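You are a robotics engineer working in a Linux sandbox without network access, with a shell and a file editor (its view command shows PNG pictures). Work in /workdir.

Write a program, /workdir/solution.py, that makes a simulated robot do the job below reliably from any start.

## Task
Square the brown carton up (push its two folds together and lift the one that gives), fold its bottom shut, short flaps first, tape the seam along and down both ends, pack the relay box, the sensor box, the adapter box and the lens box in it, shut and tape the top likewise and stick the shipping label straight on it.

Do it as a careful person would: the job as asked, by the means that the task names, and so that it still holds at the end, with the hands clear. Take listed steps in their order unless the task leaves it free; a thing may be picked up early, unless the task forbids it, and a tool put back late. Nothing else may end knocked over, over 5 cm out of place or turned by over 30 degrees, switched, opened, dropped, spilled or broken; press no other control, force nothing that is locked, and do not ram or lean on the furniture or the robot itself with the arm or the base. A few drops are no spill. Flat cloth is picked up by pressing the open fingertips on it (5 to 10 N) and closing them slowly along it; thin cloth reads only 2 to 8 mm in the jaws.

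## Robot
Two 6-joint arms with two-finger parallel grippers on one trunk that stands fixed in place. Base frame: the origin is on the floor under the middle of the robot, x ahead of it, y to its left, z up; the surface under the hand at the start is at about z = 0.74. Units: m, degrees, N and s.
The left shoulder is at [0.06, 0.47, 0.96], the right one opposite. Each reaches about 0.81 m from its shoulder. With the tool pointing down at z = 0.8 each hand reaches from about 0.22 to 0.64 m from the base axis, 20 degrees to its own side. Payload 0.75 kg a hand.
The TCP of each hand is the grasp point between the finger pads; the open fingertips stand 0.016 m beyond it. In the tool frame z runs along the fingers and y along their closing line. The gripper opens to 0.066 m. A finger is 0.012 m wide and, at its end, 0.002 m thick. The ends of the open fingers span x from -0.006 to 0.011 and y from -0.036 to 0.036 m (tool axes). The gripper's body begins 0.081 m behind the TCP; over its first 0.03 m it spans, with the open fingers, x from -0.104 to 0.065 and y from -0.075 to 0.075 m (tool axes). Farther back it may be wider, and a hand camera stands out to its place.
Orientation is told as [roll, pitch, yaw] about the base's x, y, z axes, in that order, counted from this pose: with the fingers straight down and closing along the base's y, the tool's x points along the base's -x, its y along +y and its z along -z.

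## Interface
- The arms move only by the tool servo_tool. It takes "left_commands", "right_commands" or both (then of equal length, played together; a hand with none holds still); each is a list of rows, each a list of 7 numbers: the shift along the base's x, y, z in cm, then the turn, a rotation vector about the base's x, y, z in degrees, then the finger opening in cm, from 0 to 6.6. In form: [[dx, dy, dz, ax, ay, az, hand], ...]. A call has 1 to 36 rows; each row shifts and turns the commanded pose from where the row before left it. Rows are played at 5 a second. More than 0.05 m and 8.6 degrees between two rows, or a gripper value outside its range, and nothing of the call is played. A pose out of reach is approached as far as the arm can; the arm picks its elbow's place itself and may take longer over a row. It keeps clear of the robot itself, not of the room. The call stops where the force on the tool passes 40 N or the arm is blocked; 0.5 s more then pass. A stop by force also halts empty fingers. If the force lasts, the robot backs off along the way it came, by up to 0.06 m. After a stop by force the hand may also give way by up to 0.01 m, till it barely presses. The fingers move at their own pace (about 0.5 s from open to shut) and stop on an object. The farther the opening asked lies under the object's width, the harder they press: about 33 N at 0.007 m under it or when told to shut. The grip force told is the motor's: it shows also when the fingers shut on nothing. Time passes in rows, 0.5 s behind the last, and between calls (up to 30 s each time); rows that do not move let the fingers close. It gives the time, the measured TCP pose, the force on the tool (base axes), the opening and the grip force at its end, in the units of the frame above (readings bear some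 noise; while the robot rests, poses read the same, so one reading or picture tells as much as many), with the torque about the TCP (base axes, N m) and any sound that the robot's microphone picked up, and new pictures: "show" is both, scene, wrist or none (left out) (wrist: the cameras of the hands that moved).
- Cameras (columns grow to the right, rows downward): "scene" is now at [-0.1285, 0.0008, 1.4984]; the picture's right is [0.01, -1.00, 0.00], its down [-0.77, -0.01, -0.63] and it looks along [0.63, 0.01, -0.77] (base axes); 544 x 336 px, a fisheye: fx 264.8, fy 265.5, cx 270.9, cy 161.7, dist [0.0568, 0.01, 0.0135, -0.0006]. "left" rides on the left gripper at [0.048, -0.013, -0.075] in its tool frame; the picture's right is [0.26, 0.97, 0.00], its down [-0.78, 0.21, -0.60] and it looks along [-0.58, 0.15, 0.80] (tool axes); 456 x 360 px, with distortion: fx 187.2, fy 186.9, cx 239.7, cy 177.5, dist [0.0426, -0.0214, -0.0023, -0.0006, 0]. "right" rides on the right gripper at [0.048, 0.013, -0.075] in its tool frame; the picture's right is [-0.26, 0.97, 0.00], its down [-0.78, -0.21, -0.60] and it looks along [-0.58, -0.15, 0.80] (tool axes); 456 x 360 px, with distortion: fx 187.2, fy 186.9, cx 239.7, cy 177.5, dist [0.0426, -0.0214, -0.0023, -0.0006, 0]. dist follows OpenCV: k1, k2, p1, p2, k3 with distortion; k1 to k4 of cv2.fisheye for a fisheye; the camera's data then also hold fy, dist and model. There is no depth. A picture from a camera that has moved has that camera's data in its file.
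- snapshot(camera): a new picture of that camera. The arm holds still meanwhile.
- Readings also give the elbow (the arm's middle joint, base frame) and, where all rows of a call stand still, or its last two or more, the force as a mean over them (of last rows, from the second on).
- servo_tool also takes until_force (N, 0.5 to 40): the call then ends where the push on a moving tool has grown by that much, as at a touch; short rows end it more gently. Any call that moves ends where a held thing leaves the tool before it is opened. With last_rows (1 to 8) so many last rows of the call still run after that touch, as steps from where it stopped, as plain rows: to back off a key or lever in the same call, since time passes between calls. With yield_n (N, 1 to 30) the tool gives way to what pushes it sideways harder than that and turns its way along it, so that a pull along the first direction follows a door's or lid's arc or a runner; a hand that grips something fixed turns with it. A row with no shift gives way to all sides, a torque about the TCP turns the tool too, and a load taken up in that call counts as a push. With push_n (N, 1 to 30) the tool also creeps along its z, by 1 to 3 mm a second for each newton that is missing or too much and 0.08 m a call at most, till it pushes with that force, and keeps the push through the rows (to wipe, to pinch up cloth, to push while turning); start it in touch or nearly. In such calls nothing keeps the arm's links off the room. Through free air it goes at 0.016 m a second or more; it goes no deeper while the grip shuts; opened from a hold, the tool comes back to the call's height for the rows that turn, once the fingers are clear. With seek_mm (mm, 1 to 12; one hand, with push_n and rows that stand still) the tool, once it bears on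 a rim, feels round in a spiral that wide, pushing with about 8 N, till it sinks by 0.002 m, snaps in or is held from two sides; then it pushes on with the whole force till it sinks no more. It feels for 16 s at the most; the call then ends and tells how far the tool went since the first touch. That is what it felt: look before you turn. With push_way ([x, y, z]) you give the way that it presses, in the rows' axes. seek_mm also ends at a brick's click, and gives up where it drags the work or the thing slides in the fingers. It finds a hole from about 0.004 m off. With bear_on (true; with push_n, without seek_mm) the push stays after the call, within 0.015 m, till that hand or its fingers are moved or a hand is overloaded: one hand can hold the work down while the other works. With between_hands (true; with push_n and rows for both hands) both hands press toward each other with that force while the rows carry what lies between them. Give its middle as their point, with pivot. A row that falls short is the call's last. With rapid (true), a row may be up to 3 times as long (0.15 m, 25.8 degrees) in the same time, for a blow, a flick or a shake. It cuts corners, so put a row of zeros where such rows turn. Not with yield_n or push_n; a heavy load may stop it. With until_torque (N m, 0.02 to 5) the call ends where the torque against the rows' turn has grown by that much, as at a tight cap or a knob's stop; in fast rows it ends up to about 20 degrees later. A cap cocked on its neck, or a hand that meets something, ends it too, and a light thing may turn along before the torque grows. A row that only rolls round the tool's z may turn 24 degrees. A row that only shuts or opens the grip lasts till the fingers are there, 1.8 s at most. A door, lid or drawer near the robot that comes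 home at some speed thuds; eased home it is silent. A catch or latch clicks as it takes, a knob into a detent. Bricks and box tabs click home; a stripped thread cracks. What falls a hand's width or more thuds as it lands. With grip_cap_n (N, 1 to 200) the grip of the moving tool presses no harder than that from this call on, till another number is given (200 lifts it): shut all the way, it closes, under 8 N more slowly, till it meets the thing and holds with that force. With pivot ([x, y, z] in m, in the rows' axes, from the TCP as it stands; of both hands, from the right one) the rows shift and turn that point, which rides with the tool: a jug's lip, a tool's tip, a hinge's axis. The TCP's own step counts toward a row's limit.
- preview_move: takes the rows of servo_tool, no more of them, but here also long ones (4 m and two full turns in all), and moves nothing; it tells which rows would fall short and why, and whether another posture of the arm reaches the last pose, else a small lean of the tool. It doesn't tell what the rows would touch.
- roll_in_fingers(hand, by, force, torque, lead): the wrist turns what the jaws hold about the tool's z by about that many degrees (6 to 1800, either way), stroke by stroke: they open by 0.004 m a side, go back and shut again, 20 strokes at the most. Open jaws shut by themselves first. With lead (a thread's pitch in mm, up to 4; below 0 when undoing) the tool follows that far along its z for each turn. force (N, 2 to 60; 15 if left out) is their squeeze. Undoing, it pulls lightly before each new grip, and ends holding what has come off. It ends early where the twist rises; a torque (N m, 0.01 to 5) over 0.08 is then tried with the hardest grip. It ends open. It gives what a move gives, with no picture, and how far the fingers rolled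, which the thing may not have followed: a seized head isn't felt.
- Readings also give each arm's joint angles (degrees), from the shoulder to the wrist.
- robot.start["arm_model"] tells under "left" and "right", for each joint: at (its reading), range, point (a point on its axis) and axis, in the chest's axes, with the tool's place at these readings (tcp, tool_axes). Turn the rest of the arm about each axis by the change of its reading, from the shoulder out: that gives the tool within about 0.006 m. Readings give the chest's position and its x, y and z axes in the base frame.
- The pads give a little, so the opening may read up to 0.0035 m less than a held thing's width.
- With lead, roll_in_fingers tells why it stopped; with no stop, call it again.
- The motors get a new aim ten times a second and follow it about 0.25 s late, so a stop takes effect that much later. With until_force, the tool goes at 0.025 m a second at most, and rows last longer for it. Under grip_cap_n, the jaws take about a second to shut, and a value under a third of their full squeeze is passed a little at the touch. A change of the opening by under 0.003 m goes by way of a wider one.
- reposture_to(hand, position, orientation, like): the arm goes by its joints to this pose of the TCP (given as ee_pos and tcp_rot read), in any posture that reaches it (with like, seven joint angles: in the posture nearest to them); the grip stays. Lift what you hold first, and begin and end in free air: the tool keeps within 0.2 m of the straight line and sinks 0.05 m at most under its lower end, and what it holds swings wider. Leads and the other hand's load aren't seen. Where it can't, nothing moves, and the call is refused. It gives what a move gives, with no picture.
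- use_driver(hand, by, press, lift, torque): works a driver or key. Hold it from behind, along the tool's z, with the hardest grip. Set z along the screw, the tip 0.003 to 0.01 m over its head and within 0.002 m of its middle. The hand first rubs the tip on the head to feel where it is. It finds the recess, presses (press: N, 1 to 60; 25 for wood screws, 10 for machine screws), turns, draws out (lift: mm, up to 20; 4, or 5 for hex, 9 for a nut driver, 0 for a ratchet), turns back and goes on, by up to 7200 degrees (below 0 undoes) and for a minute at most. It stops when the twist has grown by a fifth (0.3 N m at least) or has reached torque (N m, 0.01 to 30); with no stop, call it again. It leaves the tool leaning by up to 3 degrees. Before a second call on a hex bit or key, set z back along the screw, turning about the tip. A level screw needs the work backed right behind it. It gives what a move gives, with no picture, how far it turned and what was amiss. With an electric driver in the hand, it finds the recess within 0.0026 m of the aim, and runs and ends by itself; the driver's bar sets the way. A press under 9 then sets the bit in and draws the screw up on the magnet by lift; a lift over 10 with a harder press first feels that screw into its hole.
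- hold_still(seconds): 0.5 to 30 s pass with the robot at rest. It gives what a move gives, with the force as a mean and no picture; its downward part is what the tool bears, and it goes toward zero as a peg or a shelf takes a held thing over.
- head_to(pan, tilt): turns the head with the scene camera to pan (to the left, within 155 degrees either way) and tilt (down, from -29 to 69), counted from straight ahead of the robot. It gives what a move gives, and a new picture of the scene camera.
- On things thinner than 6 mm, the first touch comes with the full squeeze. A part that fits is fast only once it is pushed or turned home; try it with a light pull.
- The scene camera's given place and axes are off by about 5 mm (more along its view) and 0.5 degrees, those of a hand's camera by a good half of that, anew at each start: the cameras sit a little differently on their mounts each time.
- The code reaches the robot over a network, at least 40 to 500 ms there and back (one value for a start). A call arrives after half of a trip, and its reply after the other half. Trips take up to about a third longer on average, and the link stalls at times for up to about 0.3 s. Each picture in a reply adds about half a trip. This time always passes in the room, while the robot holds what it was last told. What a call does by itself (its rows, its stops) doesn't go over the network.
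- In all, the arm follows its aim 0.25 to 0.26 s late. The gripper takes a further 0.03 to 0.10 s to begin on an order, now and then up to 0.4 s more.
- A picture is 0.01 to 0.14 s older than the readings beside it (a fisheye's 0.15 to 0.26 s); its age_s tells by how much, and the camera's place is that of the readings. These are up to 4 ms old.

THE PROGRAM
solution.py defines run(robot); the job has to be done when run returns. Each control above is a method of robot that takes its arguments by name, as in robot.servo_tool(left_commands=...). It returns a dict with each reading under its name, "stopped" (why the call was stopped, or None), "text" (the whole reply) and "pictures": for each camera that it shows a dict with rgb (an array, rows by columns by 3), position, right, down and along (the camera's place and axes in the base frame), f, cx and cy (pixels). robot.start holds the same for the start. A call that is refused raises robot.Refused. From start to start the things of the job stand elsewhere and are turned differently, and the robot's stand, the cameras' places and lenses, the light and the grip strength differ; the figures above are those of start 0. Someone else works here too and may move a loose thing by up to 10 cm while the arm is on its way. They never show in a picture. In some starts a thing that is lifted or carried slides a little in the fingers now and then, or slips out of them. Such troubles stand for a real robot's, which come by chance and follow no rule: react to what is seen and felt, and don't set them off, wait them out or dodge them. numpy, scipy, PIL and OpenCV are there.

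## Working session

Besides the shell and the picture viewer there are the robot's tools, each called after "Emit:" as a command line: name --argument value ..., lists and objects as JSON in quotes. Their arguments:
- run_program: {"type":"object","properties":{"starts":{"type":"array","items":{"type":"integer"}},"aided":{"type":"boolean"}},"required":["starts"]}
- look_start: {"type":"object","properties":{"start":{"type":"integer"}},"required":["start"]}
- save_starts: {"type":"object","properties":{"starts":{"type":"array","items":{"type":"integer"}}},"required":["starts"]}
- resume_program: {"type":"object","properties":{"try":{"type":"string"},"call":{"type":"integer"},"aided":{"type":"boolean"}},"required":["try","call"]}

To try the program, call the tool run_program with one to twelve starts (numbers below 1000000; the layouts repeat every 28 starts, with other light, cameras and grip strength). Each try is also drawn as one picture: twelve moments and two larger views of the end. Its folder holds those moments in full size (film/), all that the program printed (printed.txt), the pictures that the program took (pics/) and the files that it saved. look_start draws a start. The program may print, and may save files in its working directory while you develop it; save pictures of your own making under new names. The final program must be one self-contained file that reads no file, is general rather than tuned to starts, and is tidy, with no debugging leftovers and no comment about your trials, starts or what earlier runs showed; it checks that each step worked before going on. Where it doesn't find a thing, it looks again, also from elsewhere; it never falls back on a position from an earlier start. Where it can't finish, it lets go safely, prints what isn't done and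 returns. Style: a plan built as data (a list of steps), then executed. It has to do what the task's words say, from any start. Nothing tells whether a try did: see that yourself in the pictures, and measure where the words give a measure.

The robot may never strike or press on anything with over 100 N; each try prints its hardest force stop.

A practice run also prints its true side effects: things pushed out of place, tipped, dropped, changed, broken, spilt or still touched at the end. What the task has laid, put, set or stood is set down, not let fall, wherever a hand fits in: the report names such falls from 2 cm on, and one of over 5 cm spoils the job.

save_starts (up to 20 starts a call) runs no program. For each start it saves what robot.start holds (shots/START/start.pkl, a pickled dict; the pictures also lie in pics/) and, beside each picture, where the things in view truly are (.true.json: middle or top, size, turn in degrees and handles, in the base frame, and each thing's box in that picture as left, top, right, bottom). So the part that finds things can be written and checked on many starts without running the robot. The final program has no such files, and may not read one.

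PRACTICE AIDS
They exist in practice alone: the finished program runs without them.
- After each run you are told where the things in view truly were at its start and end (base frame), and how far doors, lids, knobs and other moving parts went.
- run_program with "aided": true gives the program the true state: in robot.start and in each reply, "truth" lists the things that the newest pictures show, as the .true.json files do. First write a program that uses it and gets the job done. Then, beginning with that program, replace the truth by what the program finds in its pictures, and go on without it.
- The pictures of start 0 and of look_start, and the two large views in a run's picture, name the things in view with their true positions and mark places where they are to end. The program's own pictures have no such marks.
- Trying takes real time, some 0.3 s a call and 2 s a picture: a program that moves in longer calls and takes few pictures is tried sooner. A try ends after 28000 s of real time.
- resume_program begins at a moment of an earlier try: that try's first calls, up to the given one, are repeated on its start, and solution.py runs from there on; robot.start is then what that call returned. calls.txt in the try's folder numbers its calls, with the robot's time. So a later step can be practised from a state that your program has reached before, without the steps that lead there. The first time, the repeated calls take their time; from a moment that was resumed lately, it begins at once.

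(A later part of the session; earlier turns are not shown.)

View /workdir/view/a.png

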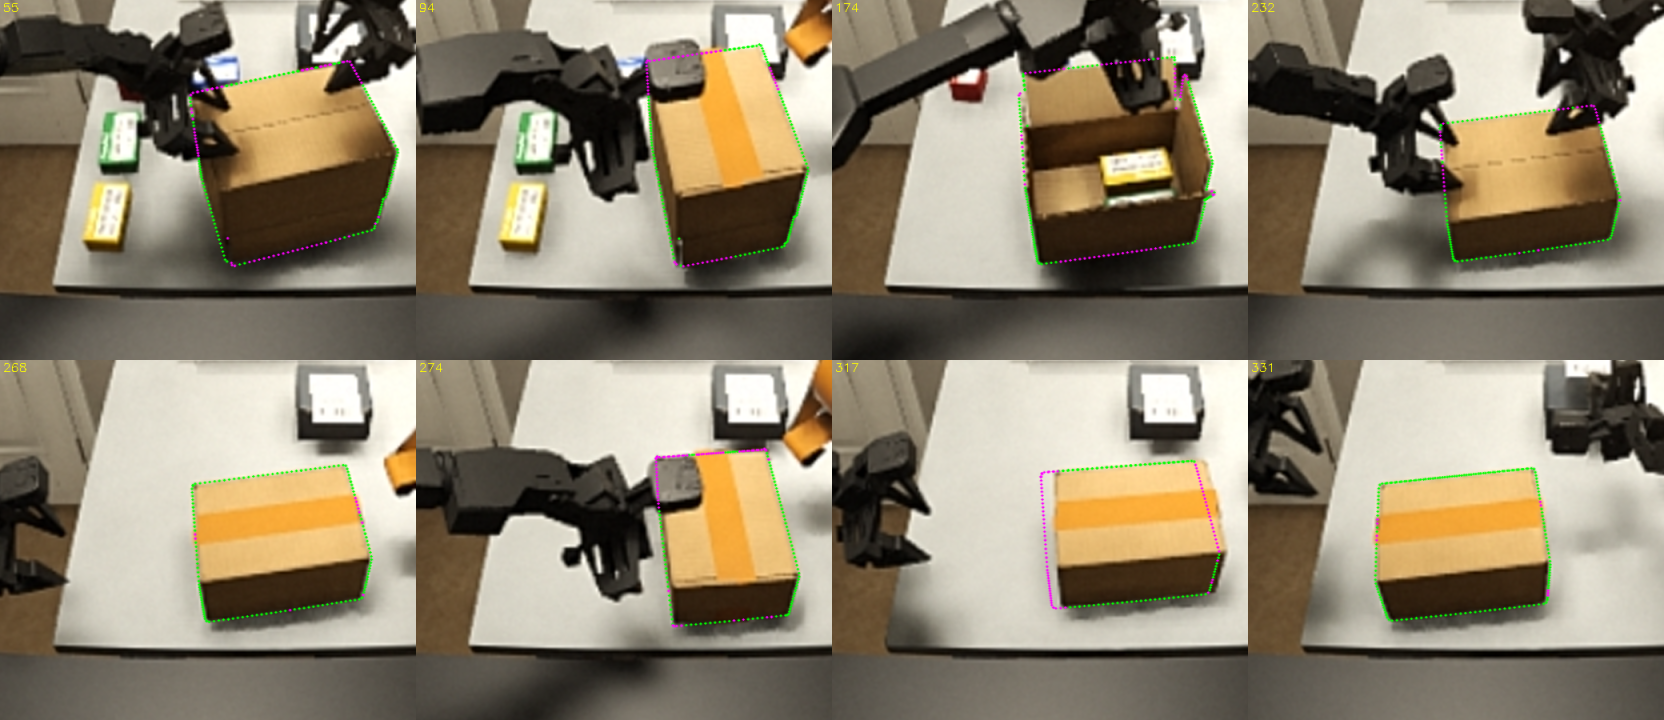

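```bash
cd /workdir && ls src dev && cat src/a_geometry.py src/b_arms.py
```

```text
dev:
b.sh
c1.py
cal1.pkl
cal1.py
cal2.py
cam.py
core.py
dry.py
e1.py
e2.py
e3.py
e4.py
e5.py
e6.py
e7.py
e8.py
fing.py
g1.py
g2.py
h.py
harness.py
id1.py
id2.py
k1.py
k2.py
k3.py
k4.py
k5.py
l.sh
lay.py
lib.py
lib0.py
m.py
m2.py
make.sh
mont.py
off.py
p1.py
p2.py
p3.py
p4.py
p4_old.py
p5.py
p5_old.py
p6.py
p7.py
r1.py
t1.py
t10.py
t11.py
t2.py
t3.py
t4.py
t5.py
t6.py
t7.py
t8.py
t9.py
v1
vis.py
x.py
z.py

src:
a_geometry.py
b_arms.py
c_vision.py
d_things.py
e_survey.py
"""Squares a flat carton up, closes and tapes its bottom, packs four boxes, seals the top and labels it.

The job is the list PLAN at the end of this file. Each step looks, acts and checks its result.
Poses are 4 x 4 matrices in the base frame; lengths are in m, angles in degrees, forces in N.
"""
import itertools

import cv2
import numpy as np
from scipy.spatial.transform import Rotation

X, Y, Z = np.eye(3)
HANDS = ("left", "right")
SIDE = {"left": 1.0, "right": -1.0}
DOWN = np.diag([-1.0, 1.0, -1.0])
TIP = np.array([0.0025, 0.0, 0.016])
OPEN = 0.066
TABLE = 0.74


class Trouble(Exception):
    """A step did not give what it should."""


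# ---------------------------------------------------------------- geometry

def unit(v):
    v = np.asarray(v, float)
    return v / np.linalg.norm(v, axis=-1, keepdims=True)


def sin(degrees):
    return np.sin(np.radians(degrees))


def cos(degrees):
    return np.cos(np.radians(degrees))


def wrap(degrees, period=360.0):
    return (degrees + period / 2) % period - period / 2


def from_rotvec(v):
    return Rotation.from_rotvec(np.radians(v)).as_matrix()


def rot(axis, degrees):
    return from_rotvec(unit(axis) * degrees)


def rotvec(R):
    return np.degrees(Rotation.from_matrix(R).as_rotvec())


def axes(z, x=None, y=None):
    """The rotation with this z whose x, or y, lies nearest to the one given."""
    z = unit(z)
    if x is None:
        x = np.cross(y, z)
    x = unit(x - np.dot(x, z) * z)
    return np.column_stack([x, np.cross(z, x), z])


def pose(p=(0, 0, 0), R=np.eye(3)):
    T = np.eye(4)
    T[:3, :3], T[:3, 3] = R, p
    return T


def level(x, y, yaw, z=TABLE):
    return pose([x, y, z], rot(Z, yaw))


def yaw_of(T):
    return np.degrees(np.arctan2(T[1, 0], T[0, 0]))


def inv(T):
    return np.linalg.inv(T)


def at(T, points):
    return np.asarray(points, float) @ T[:3, :3].T + T[:3, 3]


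def shifted(T, by):
    return pose(T[:3, 3] + by, T[:3, :3])


def turned(T, point, axis, degrees):
    R = rot(axis, degrees)
    return pose(point + R @ (T[:3, 3] - point), R @ T[:3, :3])


def between(A, B, s):
    R = from_rotvec(s * rotvec(B[:3, :3] @ A[:3, :3].T)) @ A[:3, :3]
    return pose(A[:3, 3] + s * (B[:3, 3] - A[:3, 3]), R)


def apart(A, B):
    """How far two poses are from each other: a length and an angle."""
    return np.linalg.norm(B[:3, 3] - A[:3, 3]), np.linalg.norm(rotvec(B[:3, :3] @ A[:3, :3].T))


def near(A, B, length, angle):
    far, turn = apart(A, B)
    return far < length and turn < angle


class Prism:
    """A convex body: a polygon, given counter-clockwise, drawn out along the z of its pose."""

    def __init__(self, polygon, low, high, T=np.eye(4), colour=None):
        polygon, self.colour = np.asarray(polygon, float), colour
        rings = [at(T, np.c_[polygon, np.full(len(polygon), z)]) for z in (low, high)]
        self.corners = np.vstack(rings)
        self.edges = [(a, b) for ring in rings for a, b in zip(ring, np.roll(ring, -1, 0))] + list(zip(*rings))
        sides = unit(np.cross(np.roll(rings[0], -1, 0) - rings[0], T[:3, 2]))
        self.normals = np.vstack([sides, -T[:3, 2], T[:3, 2]])
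        self.offsets = np.sum(self.normals * np.vstack([rings[0], rings[0][0], rings[1][0]]), 1)

    def distance(self, points):
        return (points @ self.normals.T - self.offsets).max(-1)

    def depth(self, eye, points):
        """Where the rays from the eye through the points enter the body: 1 at the point, infinite for a miss."""
        rate = (points - eye) @ self.normals.T
        rate[np.abs(rate) < 1e-12] = 1e-12
        reach = (self.offsets - self.normals @ eye) / rate
        enter, leave = np.where(rate < 0, reach, 0).max(-1), np.where(rate > 0, reach, np.inf).min(-1)
        return np.where(enter < leave, enter, np.inf)


def block(x, y, z, T=np.eye(4), colour=None):
    """A cuboid that spans these three ranges."""
    (x0, x1), (y0, y1) = sorted(x), sorted(y)
    return Prism([(x0, y0), (x1, y0), (x1, y1), (x0, y1)], min(z), max(z), T, colour)


def disc(centre, radius, z, colour=None):
    angles = np.arange(0, 360, 15)
    return Prism(np.c_[cos(angles), sin(angles)] * radius * 1.006 + centre, min(z), max(z), colour=colour)


def both(half):
    return -half, half


# ---------------------------------------------------------------- the arms

class Arm:
    """Kinematics of one soft arm. All poses are those of the point between the fingertips."""

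    JOINTS = [0, 1, 3, 4, 5, 6]
    PLAY = np.array([0.15, 0.15, 0.55, 0.2, 0.25, 0.18])
    PLAY_PER_LEVER = np.array([0, 2.2, 0, 0, 0, 0])
    SAG_PER_LEVER = np.array([0, 2.7, 1.5, 0, 0, 0])
    GIVE = np.array([0.4, 0.3, 0.2, 0.8, 0.5, 1.0])
    WRIST = np.array([0, 0, -0.216])
    BALLS = np.array([[0, 0, -0.05, 0.025], [0, -0.045, -0.125, 0.035], [0, 0.045, -0.125, 0.035],
                      [-0.075, 0, -0.145, 0.038], [0.046, 0, -0.091, 0.024], [0, 0, -0.17, 0.045]])

    def __init__(self, name, start):
        model, chest = start["arm_model"][name], np.array(start["chest position"])
        self.name = name
        self.zero = np.array(model["at"])[self.JOINTS]
        self.range = np.array(model["range"])[self.JOINTS]
        self.points = np.array(model["point"])[self.JOINTS] + chest
        self.axes = unit(np.array(model["axis"])[self.JOINTS])
        self.shoulder = self.points[1]
        R = Rotation.from_matrix(np.array(model["tool_axes"]).T).as_matrix()
        self.tool = pose(np.array(model["tcp"]) + chest + R @ TIP, R)
        self.offset = np.zeros(6)
        self.carry()
        self.read(start)
        self.grip = min(OPEN, self.gap)
        self.restart()
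        self.command = self.fk(self.lead(self.q))

    def carry(self, balls=(), weight=0.0, middle=(0, 0, 0), contact=(0, 0, 0)):
        """Notes what the hand holds: its bulk, its weight, and the point with which it presses."""
        self.load, self.weight = np.reshape(balls, (-1, 4)), weight
        self.middle, self.contact = np.array(middle, float), np.array(contact, float)

    def read(self, reply):
        name = self.name
        R = Rotation.from_euler("xyz", reply[name + "_tcp_rot"], degrees=True).as_matrix() @ DOWN
        self.reading = pose(np.array(reply[name + "_ee_pos"]) + R @ TIP, R)
        self.q = self.ik(self.reading, np.array(reply[name + "_joint angles"])[self.JOINTS], 2)[0] + self.offset
        self.now = self.fk(self.q)
        self.gap = reply[name + "_finger_gap"]

    def restart(self):
        """Goes on from where the hand is, as the robot does after a stop."""
        self.command, self.goal, self.aim = self.reading.copy(), self.now.copy(), self.q.copy()
        self.slip, self.push = np.zeros(6), np.zeros(3)

    def chain(self, q):
        turns = from_rotvec(self.axes * (q - self.zero)[:, None])
        T, ways, points = np.eye(4), [], []
        for R, way, point in zip(turns, self.axes, self.points):
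            ways.append(T[:3, :3] @ way)
            points.append(at(T, point))
            T = T @ pose(point - R @ point, R)
        return T @ self.tool, np.array(ways), np.array(points)

    def fk(self, q):
        return self.chain(q)[0]

    def ik(self, T, q, rounds=40, free_wrist=False):
        """Joint angles for a pose, from q on, and by how much they miss it."""
        limits = self.range + [1, -1]
        if free_wrist:
            limits[3:] = -720, 720
        for _ in range(rounds):
            now, ways, points = self.chain(q)
            miss = np.r_[T[:3, 3] - now[:3, 3], 0.2 * np.radians(rotvec(T[:3, :3] @ now[:3, :3].T))]
            if np.linalg.norm(miss) < 5e-5:
                break
            J = np.vstack([np.cross(ways, now[:3, 3] - points).T, 0.2 * ways.T])
            step = np.degrees(J.T @ np.linalg.solve(J @ J.T + 5e-5 * np.eye(6), miss))
            q = np.clip(q + step * min(1.0, 20 / np.abs(step).max()), *limits.T)
        return q, np.linalg.norm(miss)

    def posture(self, T, bend=1):
        """The same without a first guess, with the wrist bent to the given side."""
        q = self.ik(T, np.array([35, 20, 100, 0, 60, 0.0]), 80, free_wrist=True)[0]
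        if wrap(q[4]) * bend < 0:
            q = q * [1, 1, 1, 1, -1, 1] + [0, 0, 0, 180, 0, 180]
        return self.ik(T, np.clip(wrap(q), *(self.range + [1, -1]).T))

    def stretch(self, T):
        return np.linalg.norm(at(T, self.WRIST) - self.shoulder)

    def balls(self, q):
        """Balls that cover the forearm, the hand and its load: rows of x, y, z and radius."""
        T, _, points = self.chain(q)
        tips = [[0, side * self.grip / 2, -0.01, 0.01] for side in (-1, 1)]
        hand = np.vstack([tips, self.BALLS, self.load])
        forearm = np.linspace(points[2], points[4], 6)
        return np.vstack([np.c_[at(T, hand[:, :3]), hand[:, 3]], np.c_[forearm, np.full(6, 0.04)]])

    def levers(self, q):
        """Each joint's lever for the weight of the hand."""
        T, ways, points = self.chain(q)
        return np.cross(ways, at(T, [0, 0, -0.126]) - points)[:, 2]

    def lead(self, q):
        """The angles to ask for so that sag, load and friction leave the joints at q."""
        lever = self.levers(q)
        play = self.PLAY + self.PLAY_PER_LEVER * np.abs(lever)
        T, ways, points = self.chain(q)
        give = self.GIVE * (np.cross(ways, at(T, self.contact) - points) @ self.push
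                            + np.cross(ways, at(T, self.middle) - points)[:, 2] * self.weight)
        return q - self.offset + self.SAG_PER_LEVER * lever + self.slip * play + give

    def command_for(self, q):
        self.slip, self.aim = np.clip(self.slip + (q - self.aim) / 0.06, -1, 1), q
        return self.fk(self.lead(q)) @ pose(-TIP)

    def row(self, q=None):
        """The next row for servo_tool, which takes the joints to q."""
        old = self.command @ pose(-TIP)
        new = old if q is None else self.command_for(q)
        far, angle = apart(old, new)
        new = between(old, new, min(1.0, 0.049 / max(far, 1e-9), 8.5 / max(angle, 1e-9)))
        self.command = new @ pose(TIP)
        shift, turn = new[:3, 3] - old[:3, 3], rotvec(new[:3, :3] @ old[:3, :3].T)
        return [float(v) for v in (*(100 * shift), *turn, min(6.6, 100 * self.grip))]


def leg(step=0.03, rows=1, **aims):
    """A straight piece of a move.

    For either hand it may give the pose to end at (left), the opening (left_grip) and
    the force to put on what the hand touches (left_push). A hand not named holds still.
    """
    return dict(aims, step=step, rows=rows)


class Rig:
    """The robot: straight moves, moves through free air, pictures and sounds."""

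    ROWS_PER_CALL = 36
    MARGIN = 0.025

    def __init__(self, robot):
        self.robot, self.readings = robot, dict(robot.start)
        self.arms = {hand: Arm(hand, self.readings) for hand in HANDS}
        self.left, self.right = self.arms["left"], self.arms["right"]
        self.mounts = {camera: np.eye(4) for camera in ("scene", *HANDS)}
        self.whites, self.obstacles, self.sounds = {}, {}, ""

    def take(self, reply):
        self.readings.update(reply)
        self.sounds += " ".join(line for line in reply["text"].split("\n") if line.startswith("heard"))
        for arm in self.arms.values():
            arm.read(self.readings)
        return reply

    def heard(self, word):
        return word in self.sounds

    def wait(self, seconds):
        self.take(self.robot.hold_still(seconds=seconds))

    def look(self, camera):
        """A new picture, with the place at which its camera truly is."""
        view = View(self.take(self.robot.snapshot(camera=camera))["pictures"][camera])
        if camera in HANDS:
            view.T = self.arms[camera].now @ inv(self.arms[camera].reading) @ view.T
        view.T = view.T @ self.mounts[camera]
        if camera not in self.whites:
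            self.whites[camera] = view.table_colour()
        view.balance(self.whites[camera])
        return view

    def play(self, rows):
        self.sounds = ""
        for first in range(0, max(map(len, rows.values())), self.ROWS_PER_CALL):
            commands = {hand + "_commands": part[first:first + self.ROWS_PER_CALL] for hand, part in rows.items()}
            stopped = self.take(self.robot.servo_tool(**commands))["stopped"]
            if stopped:
                for hand in rows:
                    self.arms[hand].restart()
                raise Trouble(f"a move was stopped ({stopped})")

    def go(self, *legs):
        """Moves the hands along straight legs."""
        rows = {hand: [] for hand in HANDS if any(key.startswith(hand) for part in legs for key in part)}
        for part in legs:
            count = part["rows"]
            for hand in rows:
                far, angle = apart(self.arms[hand].goal, part.get(hand, self.arms[hand].goal))
                count = max(count, int(np.ceil(max(far / part["step"], angle / 5.5) - 1e-6)))
            for hand in rows:
                arm = self.arms[hand]
                arm.grip = part.get(hand + "_grip", arm.grip)
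                if hand not in part and hand + "_push" not in part:
                    rows[hand] += [arm.row()] * count
                    continue
                start, end = arm.goal, part.get(hand, arm.goal)
                pushes = np.linspace(arm.push, part.get(hand + "_push", np.zeros(3)), count + 1)
                for k in range(1, count + 1):
                    arm.push = pushes[k]
                    q, miss = arm.ik(between(start, end, k / count), arm.aim)
                    if miss > .002 or np.abs(q - arm.aim).max() > 25: note("IK", hand, round(miss, 4), q.round(), once=1)  #D
                    rows[hand].append(arm.row(q))
                arm.goal = end
        self.play(rows)

    def clearance(self, hand, q, other=None):
        """How far an arm at q is from the table, the things on it and the other arm."""
        partner = self.right if hand == "left" else self.left
        balls, others = self.arms[hand].balls(q), partner.balls(partner.aim if other is None else other)
        points = balls[:, :3]
        gaps = [points[:, 2] - TABLE, (np.linalg.norm(points[:, None] - others[:, :3], axis=2) - others[:, 3]).min(1)]
        gaps += [body.distance(points) for body in self.obstacles.values()]
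        return (np.min(gaps, 0) - balls[:, 3]).min()

    def route(self, hand, q):
        """A way by the joints to q, arched as far as it takes to keep clear."""
        start, shares, best = self.arms[hand].aim, np.linspace(0, 1, 17), None
        ends = [self.clearance(hand, end) - 0.003 for end in (start, q)]
        wanted = np.minimum(self.MARGIN, np.minimum(ends[0] + 0.1 * shares, ends[1] + 0.1 * shares[::-1]))
        for lift, swing in itertools.product((0, 8, 16, 26, 36), (0, -15, -30)):
            way = start + np.outer(shares, q - start) + np.outer(sin(180 * shares), [swing, -lift, 0, 0, 0, 0])
            room = min(self.clearance(hand, point) - least for point, least in zip(way, wanted))
            if best is None or room > best[0]:
                best = room, way
            if room >= 0:
                break
        if best[0] < 0 or lift or swing: note("route", hand, lift, swing, round(best[0], 3), np.round(ends, 3))  #D
        return best[1]

    def travel(self, hand, T, bend=1, grip=None):
        """Takes a hand through free air to a pose."""
        arm = self.arms[hand]
        q, miss = arm.posture(T, bend)
        if miss > .002: note("IK travel", hand, round(miss, 4), q.round())  #D
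        if miss > 0.02:
            raise Trouble(f"the {hand} hand cannot reach where it has to go")
        arm.grip, arm.push = arm.grip if grip is None else grip, np.zeros(3)
        way = self.route(hand, q)
        spans = [apart(arm.fk(a), arm.fk(b)) + (np.abs(b - a).max(),) for a, b in zip(way, way[1:])]
        times = np.r_[0, np.cumsum(np.max(np.array(spans) / [0.038, 7.0, 10.0], 1) + 1e-6)]
        moments = np.linspace(0, times[-1], int(times[-1]) + 2)[1:]
        arm.goal = arm.fk(q)
        self.play({hand: [arm.row(np.array([np.interp(t, times, joint) for joint in way.T])) for t in moments]})
        if not near(arm.now, arm.goal, 0.008, 3) or np.abs(arm.q - q).max() > 30:
            note("resync", hand, np.round(apart(arm.now, arm.goal), 3), arm.q.round(), q.round())  #D
            self.reposture(hand, q)

    def reposture(self, hand, q):
        """Has the robot itself take an arm to q, which also brings its command and ours together again."""
        arm = self.arms[hand]
        T = arm.command_for(q)
        angles = Rotation.from_matrix(T[:3, :3] @ DOWN).as_euler("xyz", degrees=True)
        try:
            self.take(self.robot.reposture_to(hand=hand, position=T[:3, 3].tolist(), orientation=angles.tolist(),
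                                              like=np.insert(q, 2, 0).tolist()))
        except self.robot.Refused as refusal:
            raise Trouble(f"the {hand} arm cannot get into its posture") from refusal
        arm.command, arm.goal = T @ pose(TIP), arm.fk(q)

    def lift(self, by, *hands):
        self.go(leg(**{hand: shifted(self.arms[hand].goal, Z * by) for hand in hands}))

    def park(self, *hands):
        """Takes hands to the side, where they hide nothing from the scene camera."""
        for hand in hands:
            side = SIDE[hand]
            self.travel(hand, pose([0.30, 0.34 * side - 0.04, 1.04], rot(X, -25 * side) @ rot(Z, -45 * side) @ DOWN))
```

```bash
cd /workdir && cat src/c_vision.py src/d_things.py src/e_survey.py
```

```text
# ---------------------------------------------------------------- pictures

# Hue, its half width, and the least saturation and brightness, once the table reads white.
COLOURS = {"card": (35, 14, 0.2, 0.1), "roll": (33, 14, 0.36, 0.1), "tape": (33, 14, 0.58, 0.1),
           "yellow": (49, 10, 0.3, 0.12), "green": (130, 35, 0.2, 0.1), "red": (2, 14, 0.3, 0.12),
           "blue": (228, 25, 0.25, 0.1)}


def ramp(values, middle, half_width):
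    return np.clip(0.5 + (values - middle) / (2 * half_width), 0, 1).astype(np.float32)


def sample(image, pixels):
    if not pixels.size:
        return np.zeros(pixels.shape[:-1] + image.shape[2:])
    flat = np.clip(pixels, -1e3, 1e4).astype(np.float32).reshape(-1, pixels.shape[-2], 2)
    parts = [cv2.remap(image, flat[k:k + 30000], None, cv2.INTER_LINEAR) for k in range(0, len(flat), 30000)]
    return np.concatenate(parts).reshape(pixels.shape[:-1] + image.shape[2:])


class View:
    """A picture with its camera. T is the camera's pose: right, down, along, place."""

    def __init__(self, picture):
        self.rgb = np.asarray(picture["rgb"], np.float32)
        self.fisheye = picture["model"] == "fisheye"
        self.dist = np.array(picture["dist"], float)
        self.focal, self.centre = np.array([picture["f"], picture["fy"]]), np.array([picture["cx"], picture["cy"]])
        self.T = pose(picture["position"], axes(picture["along"], x=np.array(picture["right"])))
        self.hue = self.saturation = self.value = None
        self.maps = {}

    def project(self, points, T=None):
        x, y, z = np.moveaxis(at(inv(self.T if T is None else T), points), -1, 0)
        d = self.dist
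        if self.fisheye:
            r = np.hypot(x, y) + 1e-12
            t = np.arctan2(r, z)
            k = t * (1 + d[0] * t ** 2 + d[1] * t ** 4 + d[2] * t ** 6 + d[3] * t ** 8) / r
            u, v = x * k, y * k
        else:
            z = np.maximum(z, np.hypot(x, y) / 2 + 1e-9)
            x, y = x / z, y / z
            r2 = x * x + y * y
            k = 1 + d[0] * np.minimum(r2, 2.5) + d[1] * np.minimum(r2, 2.5) ** 2 + d[4] * np.minimum(r2, 2.5) ** 3
            u = x * k + 2 * d[2] * x * y + d[3] * (r2 + 2 * x * x)
            v = y * k + 2 * d[3] * x * y + d[2] * (r2 + 2 * y * y)
        return np.stack([u, v], -1) * self.focal + self.centre

    def table_colour(self):
        """The colour of the bare table in this picture, and so the camera's white."""
        spots = np.stack(np.meshgrid(np.arange(0.28, 0.7, 0.005), np.arange(-0.42, 0.25, 0.005), TABLE), -1)
        colours = sample(self.rgb, self.project(spots.reshape(-1, 3)))
        top = colours.max(1)
        grey = colours[(colours.min(1) > 0.72 * top) & (top > 90)]
        if len(grey) < 50:
            raise Trouble("the table is not in view")
        unclipped = grey[grey.max(1) < 250]
        tint = np.median(unit(unclipped if len(unclipped) > 50 else grey), 0)
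        return tint / tint.max() * np.percentile(grey.max(1), 75)

    def balance(self, white):
        even = (self.rgb / white).astype(np.float32)
        self.hue, self.saturation, self.value = cv2.split(cv2.cvtColor(even, cv2.COLOR_RGB2HSV))

    def map(self, colour):
        """How much each pixel has this colour, from 0 to 1."""
        if colour not in self.maps:
            grey = 1 - ramp(self.saturation, 0.2, 0.06)
            if colour == "light":
                share = grey * (0.6 + 0.4 * ramp(self.value, 0.36, 0.08)) * ramp(self.value, 0.14, 0.04)
            elif colour == "white":
                share = grey * ramp(self.value, 0.75, 0.1)
            elif colour == "bright":
                share = np.maximum(ramp(self.value, 0.36, 0.08), ramp(self.saturation * self.value, 0.08, 0.03))
            elif colour == "dark":
                share = 1 - ramp(self.value, 0.6, 0.1)
                share *= 1 - ramp(self.saturation * self.value, 0.1, 0.03)
            else:
                hue, width, saturation, value = COLOURS[colour]
                share = ((1 - ramp(np.abs(wrap(self.hue - hue)), width, 4))
                         * ramp(self.saturation, saturation, 0.06) * ramp(self.value, value, 0.04))
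            self.maps[colour] = cv2.GaussianBlur(share, (0, 0), 0.6)
        return self.maps[colour]

    def share(self, colour, points):
        """The part of these points at which the picture shows the colour."""
        return float(sample(self.map(colour), self.project(np.reshape(points, (-1, 3)))).mean())


class Rim:
    """Points on the outline that a shape, a list of prisms, shows to a camera.

    The outline is that against a background of the colour named behind. With none named,
    it is the outline of each coloured part against whatever else.
    """

    def __init__(self, shape, T, view, spacing=3.0, behind="light"):
        eye = at(inv(T), view.T[:3, 3])
        self.view, self.behind = view, behind
        points, ways, colours = [], [], []
        for body in shape:
            for a, b in body.edges if body.colour else ():
                pixel = np.linalg.norm(a - eye) / view.focal[0]
                count = int(np.linalg.norm(b - a) / pixel / spacing + 0.7)
                points += [a + (b - a) * (k + 0.5) / count for k in range(count)]
                ways += [b - a] * count
                colours += [body.colour] * count
        points, ways, colours = np.array(points), unit(ways), np.array(colours)
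        across = unit(np.cross(ways, points - eye)) * np.linalg.norm(points - eye, axis=1)[:, None] / view.focal[0]

        def covered(*offsets):
            depths = np.array([[body.depth(eye, points + o * across) for body in shape] for o in offsets]).min(0)
            alike = np.array([(colours == body.colour) | bool(behind) for body in shape])
            return np.any((depths < 0.97) | (alike & np.isfinite(depths)), 0)

        left, right = covered(-2, -0.05), covered(2, 0.05)
        keep = left != right
        self.points, self.colours = points[keep], colours[keep]
        self.ways = (ways * np.where(right, -1, 1)[:, None])[keep]

    def pixels(self, T, camera=None):
        """Where the points are in the picture, and the way out of the shape there."""
        spots = self.view.project(self.points @ np.swapaxes(T[..., :3, :3], -1, -2) + T[..., None, :3, 3], camera)
        ahead = (self.points + 0.001 * self.ways) @ np.swapaxes(T[..., :3, :3], -1, -2) + T[..., None, :3, 3]
        along = self.view.project(ahead, camera) - spots + 1e-9
        return spots, unit(along[..., ::-1] * [1, -1])

    def own_colour(self, pixels):
        """How much the picture has each point's colour at its pixels; the points run along the last axis but one."""
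        shares = [sample(self.view.map(colour), pixels) * (self.colours == colour) for colour in set(self.colours)]
        return sum(shares, np.zeros(pixels.shape[:-1]))

    def background(self, pixels):
        return sample(self.view.map(self.behind), pixels) if self.behind else 1 - self.own_colour(pixels)

    def shown(self, T):
        """Which points have no black thing, such as an arm, on or beside them."""
        spots, out = self.pixels(T)
        return sample(self.view.map("bright"), spots + np.array([-2, 2])[:, None, None] * out).min(0) > 0.5

    def score(self, poses, gap):
        """For each pose, the part of the outline that has the shape inside it and the background outside."""
        spots, out = self.pixels(poses)
        inner, outer = spots - gap * out, spots + gap * out
        inside, outside = self.own_colour(inner), self.background(outer)
        return np.mean(inside * outside - 0.3 * self.own_colour(outer), -1)

    def edges(self, T, reach, camera=None):
        """Finds the edge of the shape within reach pixels of each point: which points, where, and its normal."""
        spots, out = self.pixels(T, camera)
        offsets = np.arange(-reach - 2, reach + 2.1, 0.5)
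        line = spots + offsets[:, None, None] * out
        inside, outside = self.own_colour(line), self.background(line)
        rgb = sample(self.view.rgb, line)
        slope = np.linalg.norm(rgb[5:-3] - rgb[3:-5], axis=-1)
        fitting = np.maximum(inside[:-8], inside[2:-6]) * np.maximum(outside[8:], outside[6:-2])
        offsets = offsets[4:-4, None]
        best, each = np.argmax(fitting * slope / (1 + (offsets / reach) ** 2), 0), np.arange(len(spots))
        weights = np.maximum(slope - 0.5 * slope[best, each], 0) * (np.abs(offsets - offsets[best, 0]) < 1.3) + 1e-9
        found = fitting[best, each] > 0.35
        place = spots + out * (np.sum(weights * offsets, 0) / weights.sum(0))[:, None]
        return found, place[found], out[found]

    def misses(self, edges, T, camera=None):
        found, place, out = edges
        return np.sum((place - self.view.project(at(T, self.points[found]), camera)) * out, 1)


def improve(misses, x, spread, scale):
    """Robust Gauss-Newton steps on misses in pixels; spread is how far each unknown is expected to lie from 0."""
    spread, free = np.array(spread, float), np.flatnonzero(spread)
    now = misses(x)
    J = np.column_stack([(misses(x + 0.01 * spread * (np.arange(len(x)) == k)) - now) / 0.01 for k in free])
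    step, scaled = np.zeros(len(free)), x[free] / spread[free]
    for _ in range(5):
        weights = 0.5 / (1 + ((now + J @ step) / scale) ** 2) / max(1.0, scale) ** 2
        step = -np.linalg.solve(J.T @ (J * weights[:, None]) + np.eye(len(free)), J.T @ (weights * now) + scaled)
    x = x.copy()
    x[free] += step * spread[free]
    return x


def nudge(x):
    """The pose given by a shift and a rotation vector; two more numbers, if given, skew y along x and along z."""
    T = pose(x[:3], from_rotvec(x[3:6]))
    if len(x) > 6:
        T[:3, 0] += T[:3, 1] * np.radians(x[6])
        T[:3, 2] += T[:3, 1] * np.radians(x[7])
    return T


def on_table(shift=0.02, turn=10.0, skew=0.0, lean=0.0):
    """The freedom of a thing that rests on the table, as a spread for fit."""
    return [shift, shift, 0, 0, 0, turn, skew, lean]


class Fit:
    """The pose T near a guess at which a shape's outline lies on the edges in the pictures.

    Its quality is the part of the outline, as far as nothing dark hides it, that does so.
    """

    def __init__(self, views, shape, guess, spread, reach=4, behind="light", pivot=np.zeros(3)):
        def moved(x):
            return guess @ pose(pivot) @ nudge(x) @ pose(-pivot)

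        x, spread = np.zeros(9), [*spread, 0.3]
        for reach in [reach * 0.6 ** k for k in range(8) if reach * 0.6 ** k > 3] + [3, 2.5, 2]:
            self.rims = [Rim(shape, moved(x), view, 2.0, behind) for view in views]
            self.edges = [rim.edges(moved(x), reach) for rim in self.rims]
            x = improve(lambda v: self.misses(moved(v)) - v[8], x, spread, max(0.5, reach / 3))
        self.T, self.skew, self.lean = moved(x[:6]), x[6], x[7]
        self.count = int(np.sum(np.abs(self.misses(moved(x)) - x[8]) < 0.9))
        shown = sum(np.sum(found | rim.shown(moved(x))) for rim, (found, _, _) in zip(self.rims, self.edges))
        self.quality = self.count / max(shown, 0.4 * sum(len(rim.points) for rim in self.rims), 1)
        self.x, self.full = x, moved(x)  #D

    def misses(self, T):
        return np.concatenate([rim.misses(edges, T) for rim, edges in zip(self.rims, self.edges)])


def search(view, shape, centre, shift, turn, behind="light"):
    """The few poses on a grid about a level pose at which a shape suits the picture best."""
    pixel = np.linalg.norm(centre[:3, 3] - view.T[:3, 3]) / view.focal[0]
    size = max(np.linalg.norm(body.corners[:, :2], axis=1).max() for body in shape)
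    step = max(2 * pixel, min(shift / 12, size / 6))
    steps = np.arange(-round(shift / step), round(shift / step) + 1) * step
    shifts = np.stack(np.meshgrid(steps, steps, 0.0), -1).reshape(-1, 3)
    count, found = round(np.radians(turn) * size / step), []
    for angle in np.arange(-count, count + 1) * np.degrees(step / size):
        T = centre @ pose(R=rot(Z, angle))
        poses = np.repeat(T[None], len(shifts), 0)
        poses[:, :3, 3] += shifts
        scores = Rim(shape, T, view, size / pixel / 6, behind).score(poses, 0.7 * step / pixel)
        found += [(scores[k], poses[k]) for k in np.argsort(-scores)[:2]]
    return [T for _, T in sorted(found, key=lambda entry: -entry[0])[:4]], 1.5 * step / pixel + 1


def locate(view, shape, centre, shift, turn, spread=on_table(), behind="light"):
    """Searches for a shape and fits it."""
    guesses, reach = search(view, shape, centre, shift, turn, behind)
    return max((Fit([view], shape, T, spread, reach, behind) for T in guesses), key=lambda fit: fit.quality)


# ---------------------------------------------------------------- the things

CARD = 0.0035
LENGTH, WIDTH = 0.21, 0.15
WALL, FLAP = 0.101, 0.0755
HALF_LENGTH, HALF_WIDTH = LENGTH / 2 + CARD, WIDTH / 2 + CARD
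HALF_FLAT = (LENGTH + WIDTH) / 2

# Length, width, height and colour.
BOXES = {"relay": (0.1, 0.056, 0.03, "green"), "sensor": (0.095, 0.05, 0.032, "yellow"),
         "adapter": (0.075, 0.054, 0.034, "blue"), "lens": (0.06, 0.048, 0.045, "red")}


def flat_carton():
    """The carton folded flat, about its middle, with y from its right fold to its left one."""
    slant, parts = rot(X, -2), []
    panels = ((pose([0, 0.18, CARD]), LENGTH, -CARD), (pose([0, -0.03, CARD], slant), WIDTH, -CARD),
              (pose([0, 0.18, CARD], slant), WIDTH, CARD), (pose([0, 0.03, 2.5 * CARD]), LENGTH, CARD))
    for T, size, thick in panels:
        half = WALL / 2 - CARD * (size == WIDTH)
        parts += [block(both(half), (-size, 0), (0, thick), T, "card"),
                  block(both(half + FLAP), (CARD - size, -CARD), (0, thick), T, "card")]
    return parts


def carton_shape(T, lower, upper):
    """The squared carton with its middle at T, its tube along T's z and its seams along T's y.

    The flaps at its lower and upper end are given as (long, short): 0 is straight out, 90 is shut.
    """
    parts = []
    for turn in (0, 90, 180, 270):
        short = turn in (90, 270)
        out, along = (LENGTH / 2, WIDTH / 2) if short else (WIDTH / 2, LENGTH / 2)
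        half = WALL / 2 - CARD * short
        face = T @ pose(R=rot(Z, turn)) @ pose([out + CARD / 2, 0, 0])
        parts.append(block(both(CARD / 2), both(along + CARD / 2), both(half), face, "card"))
        for end, angles in ((pose(R=rot(X, 180)), lower), (pose(), upper)):
            hinge = face @ end @ pose([0, 0, half], rot(Y, -angles[short]))
            parts.append(block(both(CARD / 2), both(along - CARD), (0, FLAP), hinge, "card"))
    return parts


# The carton in its stages, each about the point of the table under its middle, with y along the seams.
STRAIGHT, SHUT = (0, 0), (90, 90)
ON_SIDE = pose([0, 0, HALF_WIDTH], rot(Y, 90))
ON_FLAPS = pose([0, 0, WALL / 2 + FLAP])
UPRIGHT = pose([0, 0, WALL / 2 + CARD / 2])


def box_shape(name):
    length, width, height, colour = BOXES[name]
    return [block(both(length / 2), both(width / 2), (0, height), colour=colour)]


def gun_shape():
    """The tape gun about the middle of its roller, with x from the handle to the nose and y toward the roll."""
    return [block((-0.2925, -0.165), (0.0225, 0.0435), both(0.015), colour="red"),
            disc((-0.1055, 0.06), 0.0535, (-0.027, 0.0245), colour="roll"),
            disc((-0.1055, 0.06), 0.0365, (0.025, 0.026), colour="red"),
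            Prism([(-0.06, 0.012), (0.0, -0.012), (0.012, 0.0), (-0.008, 0.028), (-0.05, 0.05)], -0.029, 0.027)]


def feeder_shape():
    """The label feeder, with x away from the label's free end."""
    return [block(both(0.059), both(0.06), (0, 0.074), colour="dark")]


# ---------------------------------------------------------------- finding things

# Places for a hand's camera, from the middle of the flat carton, and its roll there.
VIEWPOINTS = {
    "left": [(-0.15, -0.05, 0.28, -120), (-0.15, 0.2, 0.2, -30), (0.05, 0.25, 0.2, 0), (0.05, 0.25, 0.2, -150),
             (0.15, 0.15, 0.2, -120), (-0.2, -0.05, 0.2, -60), (-0.2, 0.1, 0.24, 90)],
    "right": [(-0.2, 0.0, 0.2, -60), (-0.2, 0.1, 0.2, 30), (0.15, -0.2, 0.2, 120), (0.0, -0.25, 0.2, 180),
              (-0.05, -0.25, 0.2, 30), (-0.1, 0.1, 0.24, 150), (0.05, -0.25, 0.2, 0)]}


def eye_pose(hand, eye, target, roll):
    """The pose in which a hand's camera is at the eye and sees the target beside the fingers."""
    R = axes(np.subtract(target, eye), x=-X) @ rot(Z, roll) @ rot(Y, 25)
    return pose(eye - R @ (np.array([0.048, -0.013 * SIDE[hand], -0.075]) - TIP), R)


def adjust(rig, shots, carton):
    """Finds the joints' offsets and the cameras' mounts that explain all pictures of the flat carton.

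    Takes them over, and gives the part of the outline that they explain for the worst camera.
    """
    cameras = (*HANDS, "scene")
    spread = np.r_[[0.8, 0.4, 0.4, 2.0, 1.3, 3.5] * 2, ([0.003] * 3 + [0.3] * 3) * 2, [0.006] * 3 + [0.6] * 3, on_table(0.05, 10)[:6], [0.3] * 3]
    x = np.zeros(len(spread))

    def camera_pose(camera, q, view, x):
        k = cameras.index(camera)
        moved = np.eye(4) if q is None else rig.arms[camera].fk(q + x[6 * k:6 * k + 6]) @ inv(rig.arms[camera].fk(q))
        return moved @ view.T @ nudge(x[12 + 6 * k:18 + 6 * k])

    def misses(x):
        return [rim.misses(found, carton @ nudge(x[30:36]), camera_pose(*shot, x)) - x[36 + cameras.index(shot[0])]
                for shot, rim, found in zip(shots, rims, edges)]

    rims = [Rim(flat_carton(), carton, view, 3.0 if q is None else 6.0) for _, q, view in shots]
    for reach in (32, 24, 16, 10, 6, 3, 2.5, 2):
        edges = [rim.edges(carton @ nudge(x[30:36]), reach, camera_pose(*shot, x)) for shot, rim in zip(shots, rims)]
        x = improve(lambda v: np.concatenate(misses(v)), x, spread, max(0.5, reach / 4))
    for k, camera in enumerate(cameras):
        rig.mounts[camera] = rig.mounts[camera] @ nudge(x[12 + 6 * k:18 + 6 * k])
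    for k, arm in enumerate(rig.arms.values()):
        arm.offset = arm.offset + x[6 * k:6 * k + 6]
        arm.read(rig.readings)
        arm.aim = arm.aim + x[6 * k:6 * k + 6]
        arm.goal = arm.fk(arm.aim)
    good = {camera: np.mean(np.abs(np.concatenate([m for shot, m in zip(shots, misses(x)) if shot[0] == camera])) < 1.2)
            for camera in cameras}
    note("adjust", x[:12].round(2), (x[12:30] * np.tile([1e3] * 3 + [1] * 3, 3)).round(1), x[36:].round(2), {k: round(v, 2) for k, v in good.items()}, show(carton @ nudge(x[30:36])))  #D
    adjust.last = (shots, rims, edges, misses(x), [camera_pose(*s, x) for s in shots], carton @ nudge(x[30:36]), x)  #D
    return min(good.values())


def calibrate(rig):
    rig.take(rig.robot.head_to(pan=0, tilt=50))
    rig.park(*HANDS)
    scene = rig.look("scene")
    carton = locate(scene, flat_carton(), level(0.4, -0.05, 0), 0.16, 45).T
    shots = [("scene", None, scene)]
    for hand in HANDS:
        for *eye, roll in VIEWPOINTS[hand]:
            rig.travel(hand, eye_pose(hand, carton[:3, 3] + eye, carton[:3, 3], roll), grip=0)
            view = rig.look(hand)
            shots.append((hand, rig.arms[hand].q, view))
        rig.park(hand)
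    rig.look("scene")
    adjust(rig, shots, carton)
```

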